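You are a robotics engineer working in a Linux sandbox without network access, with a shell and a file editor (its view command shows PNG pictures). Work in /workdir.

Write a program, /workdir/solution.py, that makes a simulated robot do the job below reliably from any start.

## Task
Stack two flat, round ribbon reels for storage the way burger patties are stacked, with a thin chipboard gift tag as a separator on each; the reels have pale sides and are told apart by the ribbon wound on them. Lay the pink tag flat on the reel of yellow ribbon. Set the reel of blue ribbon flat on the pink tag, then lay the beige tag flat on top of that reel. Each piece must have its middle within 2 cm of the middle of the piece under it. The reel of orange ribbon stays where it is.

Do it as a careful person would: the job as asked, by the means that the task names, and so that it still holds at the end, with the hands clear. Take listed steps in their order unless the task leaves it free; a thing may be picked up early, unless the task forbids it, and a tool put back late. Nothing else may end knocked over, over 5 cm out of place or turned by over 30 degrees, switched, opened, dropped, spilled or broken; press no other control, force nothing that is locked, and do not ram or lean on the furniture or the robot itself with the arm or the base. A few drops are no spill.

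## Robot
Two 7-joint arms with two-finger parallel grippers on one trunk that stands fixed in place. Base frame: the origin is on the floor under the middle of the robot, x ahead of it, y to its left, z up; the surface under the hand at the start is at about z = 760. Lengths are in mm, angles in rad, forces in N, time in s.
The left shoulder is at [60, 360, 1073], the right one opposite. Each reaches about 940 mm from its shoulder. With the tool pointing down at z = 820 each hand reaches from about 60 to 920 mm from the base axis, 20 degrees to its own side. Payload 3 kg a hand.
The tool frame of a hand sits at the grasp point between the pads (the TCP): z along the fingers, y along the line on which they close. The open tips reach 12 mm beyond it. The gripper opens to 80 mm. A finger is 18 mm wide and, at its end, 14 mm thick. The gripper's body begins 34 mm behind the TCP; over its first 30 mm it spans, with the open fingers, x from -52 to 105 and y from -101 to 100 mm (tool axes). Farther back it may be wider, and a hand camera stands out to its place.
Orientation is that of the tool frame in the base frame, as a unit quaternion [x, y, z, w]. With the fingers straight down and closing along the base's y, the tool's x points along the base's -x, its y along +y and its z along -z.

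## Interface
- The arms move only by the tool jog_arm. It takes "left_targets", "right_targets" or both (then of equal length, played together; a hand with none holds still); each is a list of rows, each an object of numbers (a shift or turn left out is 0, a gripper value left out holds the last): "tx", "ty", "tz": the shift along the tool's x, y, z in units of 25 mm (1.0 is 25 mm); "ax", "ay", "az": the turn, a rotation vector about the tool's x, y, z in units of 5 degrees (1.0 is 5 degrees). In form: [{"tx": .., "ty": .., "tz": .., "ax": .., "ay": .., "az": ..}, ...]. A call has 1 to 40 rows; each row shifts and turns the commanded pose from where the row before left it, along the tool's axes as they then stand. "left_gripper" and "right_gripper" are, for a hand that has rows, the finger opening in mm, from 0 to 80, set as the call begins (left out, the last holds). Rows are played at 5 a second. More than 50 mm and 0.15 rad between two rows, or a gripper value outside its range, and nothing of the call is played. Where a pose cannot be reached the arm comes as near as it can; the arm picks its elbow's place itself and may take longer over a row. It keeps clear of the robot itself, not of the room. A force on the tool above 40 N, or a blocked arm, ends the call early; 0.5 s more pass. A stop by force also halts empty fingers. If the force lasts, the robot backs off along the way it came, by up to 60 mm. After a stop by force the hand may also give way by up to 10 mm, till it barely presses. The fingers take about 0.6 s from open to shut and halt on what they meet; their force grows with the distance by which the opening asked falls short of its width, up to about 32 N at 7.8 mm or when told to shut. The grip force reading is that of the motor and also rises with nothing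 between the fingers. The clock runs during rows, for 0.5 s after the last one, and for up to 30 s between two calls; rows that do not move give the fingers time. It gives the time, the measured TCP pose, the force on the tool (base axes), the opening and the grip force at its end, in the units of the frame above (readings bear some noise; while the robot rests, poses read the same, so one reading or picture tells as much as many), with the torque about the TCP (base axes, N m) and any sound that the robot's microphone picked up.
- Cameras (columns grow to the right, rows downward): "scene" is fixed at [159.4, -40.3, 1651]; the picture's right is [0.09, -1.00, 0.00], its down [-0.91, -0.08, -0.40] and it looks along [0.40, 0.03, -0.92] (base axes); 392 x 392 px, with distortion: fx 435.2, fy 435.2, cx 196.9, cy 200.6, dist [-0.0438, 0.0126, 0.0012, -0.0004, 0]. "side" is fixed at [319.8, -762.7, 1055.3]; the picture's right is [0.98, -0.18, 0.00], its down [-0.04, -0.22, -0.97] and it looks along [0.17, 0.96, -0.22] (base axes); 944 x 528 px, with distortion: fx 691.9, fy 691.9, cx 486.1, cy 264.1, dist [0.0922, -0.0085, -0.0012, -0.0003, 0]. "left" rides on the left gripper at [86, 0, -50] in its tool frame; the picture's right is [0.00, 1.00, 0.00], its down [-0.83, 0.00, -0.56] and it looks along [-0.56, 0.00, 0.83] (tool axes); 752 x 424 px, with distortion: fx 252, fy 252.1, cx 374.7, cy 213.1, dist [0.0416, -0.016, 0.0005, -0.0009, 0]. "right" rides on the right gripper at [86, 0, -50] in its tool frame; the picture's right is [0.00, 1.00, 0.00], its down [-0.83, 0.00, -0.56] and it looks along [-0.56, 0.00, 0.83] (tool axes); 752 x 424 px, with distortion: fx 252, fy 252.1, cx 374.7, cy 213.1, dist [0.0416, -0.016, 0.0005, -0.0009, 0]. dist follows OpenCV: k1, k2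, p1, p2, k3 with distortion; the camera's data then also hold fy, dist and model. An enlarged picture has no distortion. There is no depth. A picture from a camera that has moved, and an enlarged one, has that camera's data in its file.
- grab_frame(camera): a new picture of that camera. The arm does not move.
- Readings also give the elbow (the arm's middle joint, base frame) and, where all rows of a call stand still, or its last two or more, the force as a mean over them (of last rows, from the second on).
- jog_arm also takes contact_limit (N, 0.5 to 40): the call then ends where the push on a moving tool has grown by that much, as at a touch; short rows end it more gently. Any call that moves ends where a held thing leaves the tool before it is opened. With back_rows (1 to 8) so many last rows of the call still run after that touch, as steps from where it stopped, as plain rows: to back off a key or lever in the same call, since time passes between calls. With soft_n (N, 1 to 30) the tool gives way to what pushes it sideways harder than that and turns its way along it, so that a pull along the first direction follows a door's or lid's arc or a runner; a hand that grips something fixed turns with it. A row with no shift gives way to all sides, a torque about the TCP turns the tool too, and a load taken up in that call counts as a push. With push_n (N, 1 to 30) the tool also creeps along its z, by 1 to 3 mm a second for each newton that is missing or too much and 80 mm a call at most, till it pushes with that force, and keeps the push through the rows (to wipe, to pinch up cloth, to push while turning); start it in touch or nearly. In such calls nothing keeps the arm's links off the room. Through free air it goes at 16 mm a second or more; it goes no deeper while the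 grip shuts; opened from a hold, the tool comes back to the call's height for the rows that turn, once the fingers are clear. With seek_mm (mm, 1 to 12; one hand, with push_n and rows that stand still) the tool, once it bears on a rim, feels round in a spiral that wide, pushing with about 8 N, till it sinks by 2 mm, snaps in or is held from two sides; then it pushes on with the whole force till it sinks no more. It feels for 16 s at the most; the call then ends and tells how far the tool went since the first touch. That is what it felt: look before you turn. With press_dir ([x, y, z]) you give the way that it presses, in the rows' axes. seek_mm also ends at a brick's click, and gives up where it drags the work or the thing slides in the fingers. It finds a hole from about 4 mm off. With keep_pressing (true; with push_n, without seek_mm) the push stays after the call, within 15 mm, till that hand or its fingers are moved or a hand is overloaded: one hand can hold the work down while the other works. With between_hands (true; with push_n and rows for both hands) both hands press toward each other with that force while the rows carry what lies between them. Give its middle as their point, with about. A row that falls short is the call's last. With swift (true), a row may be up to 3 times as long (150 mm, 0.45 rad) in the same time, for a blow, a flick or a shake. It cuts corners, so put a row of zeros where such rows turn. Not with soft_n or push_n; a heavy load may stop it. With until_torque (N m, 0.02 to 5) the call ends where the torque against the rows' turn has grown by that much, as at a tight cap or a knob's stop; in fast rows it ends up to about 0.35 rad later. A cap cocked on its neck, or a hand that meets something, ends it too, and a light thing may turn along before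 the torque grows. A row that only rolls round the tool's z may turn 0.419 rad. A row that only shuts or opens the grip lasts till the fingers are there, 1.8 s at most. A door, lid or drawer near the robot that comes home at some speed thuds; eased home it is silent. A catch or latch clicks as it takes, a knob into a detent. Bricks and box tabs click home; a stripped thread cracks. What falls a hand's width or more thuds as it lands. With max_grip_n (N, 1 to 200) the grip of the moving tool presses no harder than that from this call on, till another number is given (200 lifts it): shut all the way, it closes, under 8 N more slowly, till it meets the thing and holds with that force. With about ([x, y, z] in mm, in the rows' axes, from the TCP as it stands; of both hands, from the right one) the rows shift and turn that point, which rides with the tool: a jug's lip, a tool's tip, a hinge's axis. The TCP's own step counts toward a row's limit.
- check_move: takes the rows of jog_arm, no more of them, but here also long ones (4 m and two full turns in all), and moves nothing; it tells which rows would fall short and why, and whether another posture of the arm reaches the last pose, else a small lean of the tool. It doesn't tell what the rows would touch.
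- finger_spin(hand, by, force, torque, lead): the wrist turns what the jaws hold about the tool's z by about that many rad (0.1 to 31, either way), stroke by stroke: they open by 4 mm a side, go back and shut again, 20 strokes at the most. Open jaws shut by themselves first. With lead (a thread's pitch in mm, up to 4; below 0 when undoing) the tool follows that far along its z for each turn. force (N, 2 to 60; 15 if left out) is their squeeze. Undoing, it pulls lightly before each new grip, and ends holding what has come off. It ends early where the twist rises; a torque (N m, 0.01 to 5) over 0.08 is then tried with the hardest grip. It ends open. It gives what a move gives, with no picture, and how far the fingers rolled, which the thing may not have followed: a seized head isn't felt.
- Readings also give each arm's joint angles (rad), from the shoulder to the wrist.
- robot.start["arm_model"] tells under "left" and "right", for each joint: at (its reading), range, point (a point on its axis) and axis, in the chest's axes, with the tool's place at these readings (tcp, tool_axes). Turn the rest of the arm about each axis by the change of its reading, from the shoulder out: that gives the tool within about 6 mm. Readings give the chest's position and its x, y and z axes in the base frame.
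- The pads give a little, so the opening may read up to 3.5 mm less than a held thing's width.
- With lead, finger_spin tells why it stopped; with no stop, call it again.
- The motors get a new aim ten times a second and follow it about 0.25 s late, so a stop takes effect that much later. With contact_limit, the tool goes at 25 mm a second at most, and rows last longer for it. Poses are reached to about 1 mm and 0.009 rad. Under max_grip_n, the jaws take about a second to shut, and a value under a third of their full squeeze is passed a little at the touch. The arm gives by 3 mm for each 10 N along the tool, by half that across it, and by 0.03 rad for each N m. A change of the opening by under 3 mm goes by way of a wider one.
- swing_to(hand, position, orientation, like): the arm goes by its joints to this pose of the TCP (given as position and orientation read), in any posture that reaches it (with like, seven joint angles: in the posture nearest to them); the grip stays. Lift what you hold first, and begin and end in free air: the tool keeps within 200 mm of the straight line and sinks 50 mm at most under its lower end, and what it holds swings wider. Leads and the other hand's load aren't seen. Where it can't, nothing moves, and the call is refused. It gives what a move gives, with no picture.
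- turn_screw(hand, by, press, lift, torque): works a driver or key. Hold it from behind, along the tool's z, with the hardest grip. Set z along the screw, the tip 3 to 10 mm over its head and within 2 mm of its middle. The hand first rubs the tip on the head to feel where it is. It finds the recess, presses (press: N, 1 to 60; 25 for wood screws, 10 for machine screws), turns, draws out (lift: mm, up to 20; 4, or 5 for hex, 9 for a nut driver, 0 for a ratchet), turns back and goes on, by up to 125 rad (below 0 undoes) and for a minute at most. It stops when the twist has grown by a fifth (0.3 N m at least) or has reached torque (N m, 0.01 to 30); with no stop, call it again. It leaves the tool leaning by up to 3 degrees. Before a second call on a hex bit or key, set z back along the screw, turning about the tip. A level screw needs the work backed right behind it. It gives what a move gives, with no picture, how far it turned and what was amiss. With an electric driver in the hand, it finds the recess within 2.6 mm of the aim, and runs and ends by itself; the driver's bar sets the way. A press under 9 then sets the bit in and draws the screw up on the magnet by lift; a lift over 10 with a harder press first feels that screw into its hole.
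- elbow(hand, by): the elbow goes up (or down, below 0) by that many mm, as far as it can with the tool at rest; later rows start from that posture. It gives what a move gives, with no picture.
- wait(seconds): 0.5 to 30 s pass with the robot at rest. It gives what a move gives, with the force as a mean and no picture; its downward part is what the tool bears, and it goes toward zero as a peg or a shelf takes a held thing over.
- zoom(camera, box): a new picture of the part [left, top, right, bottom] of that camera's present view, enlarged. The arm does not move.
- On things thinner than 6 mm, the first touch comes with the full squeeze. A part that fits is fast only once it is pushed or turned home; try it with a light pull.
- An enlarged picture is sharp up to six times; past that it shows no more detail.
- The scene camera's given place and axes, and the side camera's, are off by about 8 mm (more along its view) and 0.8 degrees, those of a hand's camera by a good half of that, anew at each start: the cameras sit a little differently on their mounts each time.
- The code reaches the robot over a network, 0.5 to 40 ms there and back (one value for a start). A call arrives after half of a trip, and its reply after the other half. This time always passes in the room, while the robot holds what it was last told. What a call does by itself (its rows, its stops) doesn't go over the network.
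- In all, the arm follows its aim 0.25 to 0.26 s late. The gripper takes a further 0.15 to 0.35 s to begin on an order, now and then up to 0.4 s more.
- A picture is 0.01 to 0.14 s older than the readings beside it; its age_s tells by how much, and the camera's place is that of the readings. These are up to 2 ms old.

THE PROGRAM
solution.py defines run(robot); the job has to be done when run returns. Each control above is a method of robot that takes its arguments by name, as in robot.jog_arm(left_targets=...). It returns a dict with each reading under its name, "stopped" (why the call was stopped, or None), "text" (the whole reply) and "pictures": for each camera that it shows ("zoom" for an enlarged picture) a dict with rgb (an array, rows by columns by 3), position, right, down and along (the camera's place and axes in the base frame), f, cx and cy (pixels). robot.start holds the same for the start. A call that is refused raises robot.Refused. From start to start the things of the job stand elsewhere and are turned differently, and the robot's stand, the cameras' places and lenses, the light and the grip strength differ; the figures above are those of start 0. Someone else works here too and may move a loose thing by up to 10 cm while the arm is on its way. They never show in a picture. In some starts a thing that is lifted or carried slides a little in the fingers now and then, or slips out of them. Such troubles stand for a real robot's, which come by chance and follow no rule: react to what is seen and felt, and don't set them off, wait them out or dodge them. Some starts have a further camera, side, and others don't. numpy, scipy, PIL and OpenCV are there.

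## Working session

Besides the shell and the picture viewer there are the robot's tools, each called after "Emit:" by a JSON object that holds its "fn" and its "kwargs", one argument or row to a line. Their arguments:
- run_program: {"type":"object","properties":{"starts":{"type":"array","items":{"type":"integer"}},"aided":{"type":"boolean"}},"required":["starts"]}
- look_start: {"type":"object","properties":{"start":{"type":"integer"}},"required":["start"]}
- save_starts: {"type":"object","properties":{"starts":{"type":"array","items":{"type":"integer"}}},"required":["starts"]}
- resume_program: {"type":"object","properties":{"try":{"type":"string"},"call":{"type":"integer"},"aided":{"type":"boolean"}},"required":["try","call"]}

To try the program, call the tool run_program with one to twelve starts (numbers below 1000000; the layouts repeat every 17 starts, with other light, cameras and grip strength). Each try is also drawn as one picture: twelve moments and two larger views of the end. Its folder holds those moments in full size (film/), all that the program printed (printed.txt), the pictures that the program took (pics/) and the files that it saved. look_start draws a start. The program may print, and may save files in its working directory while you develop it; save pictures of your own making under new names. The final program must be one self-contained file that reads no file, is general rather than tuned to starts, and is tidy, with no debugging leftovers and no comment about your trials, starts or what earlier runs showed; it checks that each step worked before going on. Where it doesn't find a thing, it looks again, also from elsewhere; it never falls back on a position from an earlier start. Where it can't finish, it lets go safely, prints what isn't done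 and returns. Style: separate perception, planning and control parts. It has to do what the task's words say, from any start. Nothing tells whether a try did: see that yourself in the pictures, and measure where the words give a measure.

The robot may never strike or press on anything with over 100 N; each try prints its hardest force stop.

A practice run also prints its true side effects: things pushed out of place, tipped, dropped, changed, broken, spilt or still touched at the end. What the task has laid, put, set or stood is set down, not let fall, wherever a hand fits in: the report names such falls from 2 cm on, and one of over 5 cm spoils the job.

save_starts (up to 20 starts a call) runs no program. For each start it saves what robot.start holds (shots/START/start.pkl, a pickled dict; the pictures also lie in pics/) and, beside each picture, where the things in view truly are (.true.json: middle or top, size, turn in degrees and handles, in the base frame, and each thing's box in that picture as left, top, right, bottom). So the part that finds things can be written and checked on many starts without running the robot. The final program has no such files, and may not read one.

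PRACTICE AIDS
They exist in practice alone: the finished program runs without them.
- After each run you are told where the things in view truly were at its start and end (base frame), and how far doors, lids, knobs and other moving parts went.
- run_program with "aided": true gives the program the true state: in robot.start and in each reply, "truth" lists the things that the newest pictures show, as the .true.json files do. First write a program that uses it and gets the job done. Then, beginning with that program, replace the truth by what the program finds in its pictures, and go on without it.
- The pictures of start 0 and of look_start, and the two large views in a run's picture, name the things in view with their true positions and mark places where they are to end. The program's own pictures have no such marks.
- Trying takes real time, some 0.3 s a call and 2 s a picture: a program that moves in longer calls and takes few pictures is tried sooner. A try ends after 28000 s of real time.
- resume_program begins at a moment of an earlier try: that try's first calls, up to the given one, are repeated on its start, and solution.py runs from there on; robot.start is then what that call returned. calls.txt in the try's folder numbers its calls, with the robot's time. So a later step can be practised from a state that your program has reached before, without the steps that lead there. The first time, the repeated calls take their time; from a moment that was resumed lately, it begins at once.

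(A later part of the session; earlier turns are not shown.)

View /tmp/m.png

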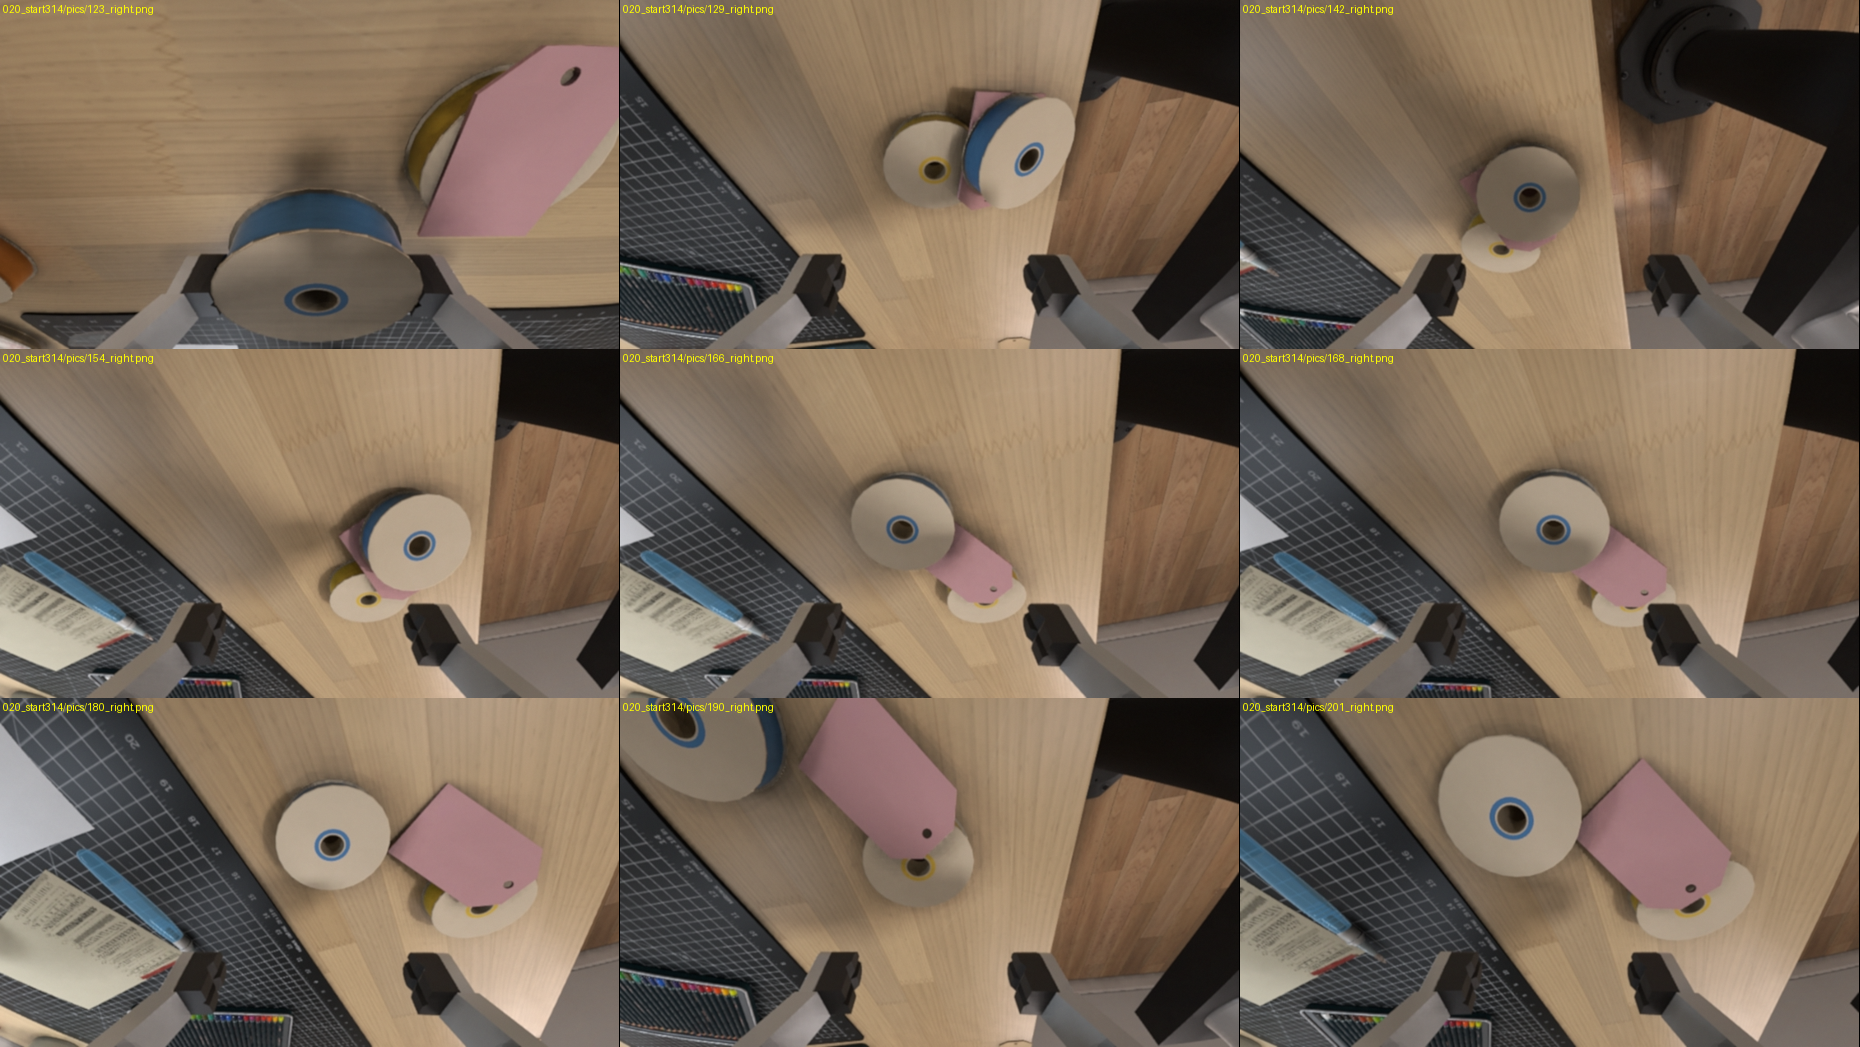

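Emit:
{"fn": "run_program", "kwargs": {
  "starts": [5001,18412,27777,40103,65540,99991,123456,250013,333340,481516,700021,912345]
}}

```text
start 5001: the program ran to its end; ended at 209 s after 98 calls; force stops 0; side effects: none; picture: runs/021_start5001/film.png
truly, at the start (base frame, mm): chipboard gift tag middle [510.0, 203.0, 761.0], turned -90.0 degrees; ribbon reel middle [632.0, 19.0, 769.0], turned -23.0 degrees; ribbon reel middle [647.0, -128.0, 769.0], turned -154.0 degrees; chipboard gift tag middle [538.0, 346.0, 761.0], turned -90.0 degrees; ribbon reel middle [665.0, -320.0, 769.0], turned -90.0 degrees; brush cap middle [800.0, -307.0, 768.0], turned 10.0 degrees; water brush middle [862.0, -78.0, 769.0], turned -89.0 degrees; scrap paper middle [941.0, -242.0, 763.0]; mixing saucer middle [825.0, -440.0, 768.0], turned -90.0 degrees; pencil tin lid middle [875.0, 465.0, 763.0], turned -86.0 degrees; birthday card middle [1000.0, -65.0, 763.0]
truly, at the end (base frame, mm): chipboard gift tag middle [631.0, 17.0, 780.0], turned -151.0 degrees; ribbon reel middle [632.0, 19.0, 769.0], turned -23.0 degrees; ribbon reel middle [631.0, 16.0, 791.0], turned 164.0 degrees; chipboard gift tag middle [631.0, 16.0, 803.0], turned -162.0 degrees; ribbon reel middle [665.0, -320.0, 769.0], turned -90.0 degrees; sponge middle [810.0, -570.0, 776.0]
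Done: yellow reel, pink tag, blue reel and beige tag are stacked.

start 18412: the program ran to its end; ended at 188 s after 88 calls; force stops 0; side effects: none; picture: runs/021_start18412/film.png
truly, at the start (base frame, mm): chipboard gift tag middle [603.0, 131.0, 761.0], turned -90.0 degrees; ribbon reel middle [562.0, 21.0, 769.0], turned -84.0 degrees; ribbon reel middle [559.0, -171.0, 769.0], turned 162.0 degrees; chipboard gift tag middle [668.0, 498.0, 761.0], turned -90.0 degrees; ribbon reel middle [665.0, -320.0, 769.0], turned -90.0 degrees; pencil tin lid middle [875.0, 465.0, 763.0], turned -86.0 degrees; lemon pencil middle [888.0, 214.0, 769.0], turned -119.0 degrees; yellow pencil middle [895.0, 210.0, 769.0], turned -119.0 degrees; water brush middle [862.0, -77.0, 769.0], turned -89.0 degrees; orange pencil middle [902.0, 205.0, 769.0], turned -119.0 degrees; scarlet pencil middle [909.0, 201.0, 769.0], turned -119.0 degrees; brush cap middle [800.0, -307.0, 768.0], turned 10.0 degrees; cherry pencil middle [917.0, 197.0, 769.0], turned -119.0 degrees
truly, at the end (base frame, mm): chipboard gift tag middle [563.0, 20.0, 780.0], turned -50.0 degrees; ribbon reel middle [562.0, 21.0, 769.0], turned -84.0 degrees; ribbon reel middle [564.0, 19.0, 791.0], turned 122.0 degrees; chipboard gift tag middle [566.0, 19.0, 803.0], turned -11.0 degrees; ribbon reel middle [665.0, -320.0, 769.0], turned -90.0 degrees; sponge middle [810.0, -570.0, 776.0]
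Done: yellow reel, pink tag, blue reel and beige tag are stacked.

start 27777: the program ran to its end; ended at 198 s after 90 calls; force stops 0; side effects: none; picture: runs/021_start27777/film.png
truly, at the start (base frame, mm): chipboard gift tag middle [610.0, 3.0, 761.0], turned -90.0 degrees; ribbon reel middle [506.0, -87.0, 769.0], turned 20.0 degrees; ribbon reel middle [543.0, -240.0, 769.0], turned -57.0 degrees; chipboard gift tag middle [677.0, 199.0, 761.0], turned -90.0 degrees; ribbon reel middle [615.0, -370.0, 769.0], turned -90.0 degrees; brush cap middle [750.0, -357.0, 768.0], turned 10.0 degrees; water brush middle [812.0, -128.0, 769.0], turned -89.0 degrees; lemon pencil middle [838.0, 164.0, 769.0], turned -119.0 degrees; yellow pencil middle [845.0, 159.0, 769.0], turned -119.0 degrees; orange pencil middle [852.0, 155.0, 769.0], turned -119.0 degrees; scarlet pencil middle [859.0, 151.0, 769.0], turned -119.0 degrees; cherry pencil middle [867.0, 147.0, 769.0], turned -119.0 degrees; magenta pencil middle [874.0, 143.0, 769.0], turned -119.0 degrees; scrap paper middle [891.0, -292.0, 763.0]; crimson pencil middle [881.0, 140.0, 769.0], turned -119.0 degrees; violet pencil middle [888.0, 134.0, 769.0], turned -119.0 degrees
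truly, at the end (base frame, mm): chipboard gift tag middle [508.0, -88.0, 780.0], turned -30.0 degrees; ribbon reel middle [506.0, -87.0, 769.0], turned 20.0 degrees; ribbon reel middle [508.0, -89.0, 791.0], turned -76.0 degrees; chipboard gift tag middle [509.0, -90.0, 803.0], turned -21.0 degrees; ribbon reel middle [615.0, -370.0, 769.0], turned -90.0 degrees; sponge middle [760.0, -620.0, 776.0]; mixing saucer middle [775.0, -490.0, 768.0], turned -90.0 degrees; brush cap middle [750.0, -357.0, 768.0], turned 10.0 degrees
Done: yellow reel, pink tag, blue reel and beige tag are stacked.

start 40103: the program ran to its end; ended at 190 s after 90 calls; force stops 0; side effects: none; picture: runs/021_start40103/film.png
truly, at the start (base frame, mm): chipboard gift tag middle [642.0, 239.0, 761.0], turned -90.0 degrees; ribbon reel middle [542.0, -15.0, 769.0], turned 50.0 degrees; ribbon reel middle [497.0, -217.0, 769.0], turned 46.0 degrees; chipboard gift tag middle [521.0, 111.0, 761.0], turned -90.0 degrees; water brush middle [812.0, -178.0, 769.0], turned -89.0 degrees; ribbon reel middle [615.0, -420.0, 769.0], turned -90.0 degrees; brush cap middle [750.0, -407.0, 768.0], turned 10.0 degrees; pencil tin lid middle [825.0, 365.0, 763.0], turned -86.0 degrees; scrap paper middle [891.0, -342.0, 763.0]; craft mat middle [938.0, -113.0, 761.0], turned -90.0 degrees; birthday card middle [950.0, -165.0, 763.0]; lemon pencil middle [838.0, 114.0, 769.0], turned -119.0 degrees; yellow pencil middle [845.0, 109.0, 769.0], turned -119.0 degrees; orange pencil middle [852.0, 105.0, 769.0], turned -119.0 degrees; scarlet pencil middle [859.0, 101.0, 769.0], turned -119.0 degrees; cherry pencil middle [867.0, 97.0, 769.0], turned -119.0 degrees
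truly, at the end (base frame, mm): chipboard gift tag middle [543.0, -15.0, 780.0], turned -24.0 degrees; ribbon reel middle [542.0, -15.0, 769.0], turned 50.0 degrees; ribbon reel middle [543.0, -17.0, 791.0], turned -4.0 degrees; chipboard gift tag middle [543.0, -17.0, 803.0], turned 170.0 degrees; ribbon reel middle [615.0, -420.0, 769.0], turned -90.0 degrees; brush cap middle [750.0, -407.0, 768.0], turned 10.0 degrees; mixing saucer middle [775.0, -540.0, 768.0], turned -90.0 degrees; sponge middle [760.0, -670.0, 776.0]
Done: yellow reel, pink tag, blue reel and beige tag are stacked.

start 65540: the program ran to its end; ended at 191 s after 89 calls; force stops 0; side effects: none; picture: runs/021_start65540/film.png
truly, at the start (base frame, mm): chipboard gift tag middle [539.0, 157.0, 761.0], turned -90.0 degrees; ribbon reel middle [559.0, -109.0, 769.0], turned -6.0 degrees; ribbon reel middle [680.0, -257.0, 769.0], turned -159.0 degrees; chipboard gift tag middle [670.0, 57.0, 761.0], turned -90.0 degrees; ribbon reel middle [665.0, -370.0, 769.0], turned -90.0 degrees; brush cap middle [800.0, -357.0, 768.0], turned 10.0 degrees; water brush middle [862.0, -127.0, 769.0], turned -89.0 degrees
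truly, at the end (base frame, mm): chipboard gift tag middle [561.0, -109.0, 780.0], turned 1.0 degrees; ribbon reel middle [559.0, -109.0, 769.0], turned -6.0 degrees; ribbon reel middle [560.0, -110.0, 791.0], turned -159.0 degrees; chipboard gift tag middle [560.0, -109.0, 803.0], turned -20.0 degrees; ribbon reel middle [665.0, -370.0, 769.0], turned -90.0 degrees; sponge middle [810.0, -620.0, 776.0]
Done: yellow reel, pink tag, blue reel and beige tag are stacked.

start 99991: the program ran to its end; ended at 184 s after 91 calls; force stops 0; side effects: none; picture: runs/021_start99991/film.png
truly, at the start (base frame, mm): chipboard gift tag middle [575.0, 133.0, 761.0], turned -90.0 degrees; ribbon reel middle [465.0, -156.0, 769.0], turned -162.0 degrees; ribbon reel middle [491.0, -271.0, 769.0], turned 87.0 degrees; chipboard gift tag middle [548.0, 439.0, 761.0], turned -90.0 degrees; water brush middle [812.0, -128.0, 769.0], turned -89.0 degrees; ribbon reel middle [615.0, -370.0, 769.0], turned -90.0 degrees; brush cap middle [750.0, -357.0, 768.0], turned 10.0 degrees; scrap paper middle [891.0, -292.0, 763.0]; birthday card middle [950.0, -115.0, 763.0]; pencil tin lid middle [825.0, 415.0, 763.0], turned -86.0 degrees; craft mat middle [938.0, -63.0, 761.0], turned -90.0 degrees; lemon pencil middle [838.0, 164.0, 769.0], turned -119.0 degrees; yellow pencil middle [845.0, 159.0, 769.0], turned -119.0 degrees; orange pencil middle [852.0, 155.0, 769.0], turned -119.0 degrees; mixing saucer middle [775.0, -490.0, 768.0], turned -90.0 degrees; scarlet pencil middle [859.0, 151.0, 769.0], turned -119.0 degrees
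truly, at the end (base frame, mm): chipboard gift tag middle [465.0, -156.0, 780.0], turned -11.0 degrees; ribbon reel middle [465.0, -156.0, 769.0], turned -162.0 degrees; ribbon reel middle [465.0, -156.0, 791.0], turned 68.0 degrees; chipboard gift tag middle [466.0, -156.0, 803.0], turned -10.0 degrees; ribbon reel middle [615.0, -370.0, 769.0], turned -90.0 degrees; sponge middle [760.0, -620.0, 776.0]; mixing saucer middle [775.0, -490.0, 768.0], turned -90.0 degrees; brush cap middle [750.0, -357.0, 768.0], turned 10.0 degrees
Done: yellow reel, pink tag, blue reel and beige tag are stacked.

start 123456: the program ran to its end; ended at 182 s after 87 calls; force stops 0; side effects: none; picture: runs/021_start123456/film.png
truly, at the start (base frame, mm): chipboard gift tag middle [561.0, 323.0, 761.0], turned -90.0 degrees; ribbon reel middle [518.0, -122.0, 769.0], turned -21.0 degrees; ribbon reel middle [690.0, -188.0, 769.0], turned -108.0 degrees; chipboard gift tag middle [637.0, 227.0, 761.0], turned -90.0 degrees; ribbon reel middle [665.0, -370.0, 769.0], turned -90.0 degrees; water brush middle [862.0, -127.0, 769.0], turned -89.0 degrees; brush cap middle [800.0, -357.0, 768.0], turned 10.0 degrees; scrap paper middle [941.0, -292.0, 763.0]; pencil tin lid middle [875.0, 415.0, 763.0], turned -86.0 degrees; mixing saucer middle [825.0, -490.0, 768.0], turned -90.0 degrees
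truly, at the end (base frame, mm): chipboard gift tag middle [517.0, -122.0, 780.0], turned 2.0 degrees; ribbon reel middle [518.0, -122.0, 769.0], turned -21.0 degrees; ribbon reel middle [516.0, -121.0, 791.0], turned -97.0 degrees; chipboard gift tag middle [517.0, -122.0, 803.0], turned -20.0 degrees; ribbon reel middle [665.0, -370.0, 769.0], turned -90.0 degrees
Done: yellow reel, pink tag, blue reel and beige tag are stacked.

start 250013: the program ran to its end; ended at 185 s after 81 calls; force stops 0; side effects: none; picture: runs/021_start250013/film.png
truly, at the start (base frame, mm): chipboard gift tag middle [513.0, 245.0, 761.0], turned -90.0 degrees; ribbon reel middle [559.0, -43.0, 769.0], turned -152.0 degrees; ribbon reel middle [608.0, -232.0, 769.0], turned 143.0 degrees; chipboard gift tag middle [517.0, 337.0, 761.0], turned -90.0 degrees; pencil tin lid middle [825.0, 365.0, 763.0], turned -86.0 degrees; water brush middle [812.0, -177.0, 769.0], turned -89.0 degrees; ribbon reel middle [615.0, -420.0, 769.0], turned -90.0 degrees; lemon pencil middle [838.0, 114.0, 769.0], turned -119.0 degrees; yellow pencil middle [845.0, 110.0, 769.0], turned -119.0 degrees; orange pencil middle [852.0, 105.0, 769.0], turned -119.0 degrees
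truly, at the end (base frame, mm): chipboard gift tag middle [559.0, -43.0, 780.0], turned -180.0 degrees; ribbon reel middle [559.0, -43.0, 769.0], turned -152.0 degrees; ribbon reel middle [560.0, -42.0, 791.0], turned 122.0 degrees; chipboard gift tag middle [559.0, -42.0, 803.0], turned 180.0 degrees; ribbon reel middle [615.0, -420.0, 769.0], turned -90.0 degrees; mixing saucer middle [775.0, -540.0, 768.0], turned -90.0 degrees; brush cap middle [750.0, -407.0, 768.0], turned 10.0 degrees; sponge middle [760.0, -670.0, 776.0]
Done: yellow reel, pink tag, blue reel and beige tag are stacked.

start 333340: the program ran to its end; ended at 218 s after 99 calls; force stops 0; side effects: none; picture: runs/021_start333340/film.png
truly, at the start (base frame, mm): chipboard gift tag middle [581.0, 38.0, 761.0], turned -90.0 degrees; ribbon reel middle [699.0, 101.0, 769.0], turned 70.0 degrees; ribbon reel middle [619.0, -170.0, 769.0], turned 4.0 degrees; chipboard gift tag middle [619.0, 184.0, 761.0], turned -90.0 degrees; ribbon reel middle [715.0, -320.0, 769.0], turned -90.0 degrees; brush cap middle [850.0, -307.0, 768.0], turned 10.0 degrees; water brush middle [912.0, -77.0, 769.0], turned -89.0 degrees
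truly, at the end (base frame, mm): chipboard gift tag middle [699.0, 101.0, 780.0], turned -90.0 degrees; ribbon reel middle [699.0, 101.0, 769.0], turned 70.0 degrees; ribbon reel middle [699.0, 102.0, 791.0], turned -26.0 degrees; chipboard gift tag middle [699.0, 101.0, 803.0], turned -150.0 degrees; ribbon reel middle [715.0, -320.0, 769.0], turned -90.0 degrees
Done: yellow reel, pink tag, blue reel and beige tag are stacked.

start 481516: the program ran to its end; ended at 266 s after 120 calls; force stops 0; side effects: none; picture: runs/021_start481516/film.png
truly, at the start (base frame, mm): chipboard gift tag middle [527.0, 316.0, 761.0], turned -90.0 degrees; ribbon reel middle [537.0, -34.0, 769.0], turned 117.0 degrees; ribbon reel middle [591.0, -202.0, 769.0], turned 5.0 degrees; chipboard gift tag middle [459.0, 393.0, 761.0], turned -90.0 degrees; water brush middle [812.0, -127.0, 769.0], turned -89.0 degrees; ribbon reel middle [615.0, -370.0, 769.0], turned -90.0 degrees; lemon pencil middle [838.0, 164.0, 769.0], turned -119.0 degrees
truly, at the end (base frame, mm): chipboard gift tag middle [535.0, -35.0, 780.0], turned 178.0 degrees; ribbon reel middle [537.0, -34.0, 769.0], turned 117.0 degrees; ribbon reel middle [537.0, -34.0, 791.0], turned -15.0 degrees; chipboard gift tag middle [536.0, -34.0, 803.0], turned -180.0 degrees; ribbon reel middle [615.0, -370.0, 769.0], turned -90.0 degrees; sponge middle [760.0, -620.0, 776.0]; mixing saucer middle [775.0, -490.0, 768.0], turned -90.0 degrees; brush cap middle [750.0, -357.0, 768.0], turned 10.0 degrees
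Setback: the pink tag slipped out of the fingers.
Done: yellow reel, pink tag, blue reel and beige tag are stacked.

start 700021: the program ran to its end; ended at 186 s after 86 calls; force stops 0; side effects: none; picture: runs/021_start700021/film.png
truly, at the start (base frame, mm): chipboard gift tag middle [698.0, -96.0, 761.0], turned -90.0 degrees; ribbon reel middle [511.0, -7.0, 769.0], turned -3.0 degrees; ribbon reel middle [706.0, -232.0, 769.0], turned -159.0 degrees; chipboard gift tag middle [585.0, 177.0, 761.0], turned -90.0 degrees; ribbon reel middle [665.0, -370.0, 769.0], turned -90.0 degrees; brush cap middle [800.0, -357.0, 768.0], turned 10.0 degrees; water brush middle [862.0, -128.0, 769.0], turned -89.0 degrees; mixing saucer middle [825.0, -490.0, 768.0], turned -90.0 degrees; lemon pencil middle [888.0, 164.0, 769.0], turned -119.0 degrees; yellow pencil middle [895.0, 159.0, 769.0], turned -119.0 degrees; orange pencil middle [902.0, 155.0, 769.0], turned -119.0 degrees; scrap paper middle [941.0, -292.0, 763.0]; scarlet pencil middle [909.0, 151.0, 769.0], turned -119.0 degrees; cherry pencil middle [917.0, 147.0, 769.0], turned -119.0 degrees; magenta pencil middle [924.0, 143.0, 769.0], turned -119.0 degrees; crimson pencil middle [931.0, 140.0, 769.0], turned -119.0 degrees
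truly, at the end (base frame, mm): chipboard gift tag middle [511.0, -8.0, 780.0], turned -120.0 degrees; ribbon reel middle [511.0, -7.0, 769.0], turned -3.0 degrees; ribbon reel middle [510.0, -9.0, 791.0], turned -159.0 degrees; chipboard gift tag middle [511.0, -9.0, 803.0], turned -10.0 degrees; ribbon reel middle [665.0, -370.0, 769.0], turned -90.0 degrees
Done: yellow reel, pink tag, blue reel and beige tag are stacked.

start 912345: the program ran to its end; ended at 305 s after 139 calls; force stops 0; side effects: none; picture: runs/021_start912345/film.png
truly, at the start (base frame, mm): chipboard gift tag middle [704.0, -41.0, 761.0], turned -90.0 degrees; ribbon reel middle [609.0, -49.0, 769.0], turned -71.0 degrees; ribbon reel middle [598.0, -226.0, 769.0], turned -68.0 degrees; chipboard gift tag middle [705.0, 314.0, 761.0], turned -90.0 degrees; ribbon reel middle [665.0, -420.0, 769.0], turned -90.0 degrees; lemon pencil middle [888.0, 114.0, 769.0], turned -119.0 degrees; yellow pencil middle [895.0, 109.0, 769.0], turned -119.0 degrees; water brush middle [862.0, -178.0, 769.0], turned -89.0 degrees; orange pencil middle [902.0, 105.0, 769.0], turned -119.0 degrees; pencil tin lid middle [875.0, 365.0, 763.0], turned -86.0 degrees; brush cap middle [800.0, -407.0, 768.0], turned 10.0 degrees; scarlet pencil middle [909.0, 101.0, 769.0], turned -119.0 degrees; cherry pencil middle [917.0, 97.0, 769.0], turned -119.0 degrees; magenta pencil middle [924.0, 93.0, 769.0], turned -119.0 degrees; crimson pencil middle [931.0, 90.0, 769.0], turned -119.0 degrees; violet pencil middle [938.0, 84.0, 769.0], turned -119.0 degrees
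truly, at the end (base frame, mm): chipboard gift tag middle [610.0, -49.0, 780.0], turned -109.0 degrees; ribbon reel middle [609.0, -49.0, 769.0], turned -71.0 degrees; ribbon reel middle [610.0, -50.0, 791.0], turned -108.0 degrees; chipboard gift tag middle [610.0, -50.0, 803.0], turned -12.0 degrees; ribbon reel middle [665.0, -420.0, 769.0], turned -90.0 degrees
Setback: the pink tag slipped out of the fingers.
Setback: the beige tag slipped out of the fingers.
Done: yellow reel, pink tag, blue reel and beige tag are stacked.
```

```bash
cd /workdir && python3 - <<'E'
import glob
from PIL import Image, ImageDraw
ds=sorted(glob.glob('runs/020_*'))+sorted(glob.glob('runs/021_*'))
W=Image.new('RGB',(6*260,4*260))
for i,d in enumerate(ds):
    im=Image.open(sorted(glob.glob(d+'/pics/*.png'))[-1]).convert('RGB').crop((290,190,460,360)).resize((260,260),Image.LANCZOS)
    ImageDraw.Draw(im).text((3,3),d[9:],fill=(255,255,0)); W.paste(im,(i%6*260,i//6*260))
W.save('/tmp/ends.png')
E
cmp solution.py runs/021_start912345/solution.py && cmp solution.py runs/020_start312/solution.py && echo same; grep -c slipped runs/02[01]_*/printed.txt | grep -v ':0'; grep -n -i "truth\|trace\|open(\|DEV\|debug" solution.py
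```

```text
same
runs/020_start314/printed.txt:5
runs/020_start320/printed.txt:1
runs/020_start322/printed.txt:2
runs/020_start323/printed.txt:2
runs/021_start481516/printed.txt:1
runs/021_start912345/printed.txt:2
```

View /tmp/ends.png

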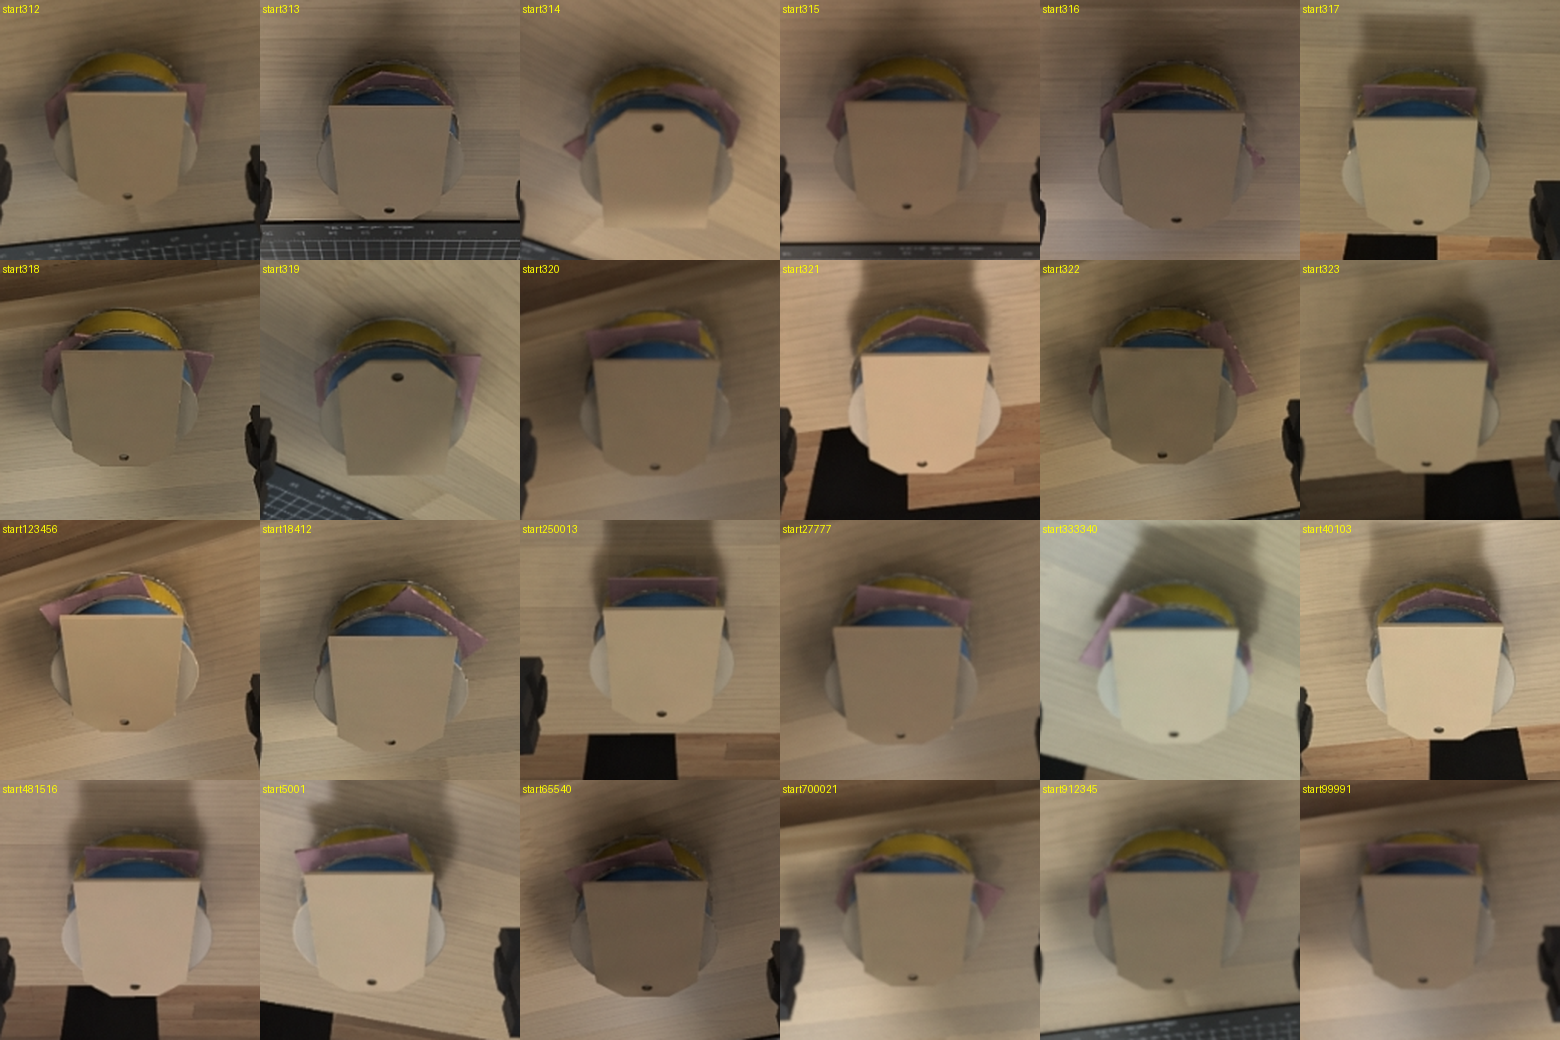

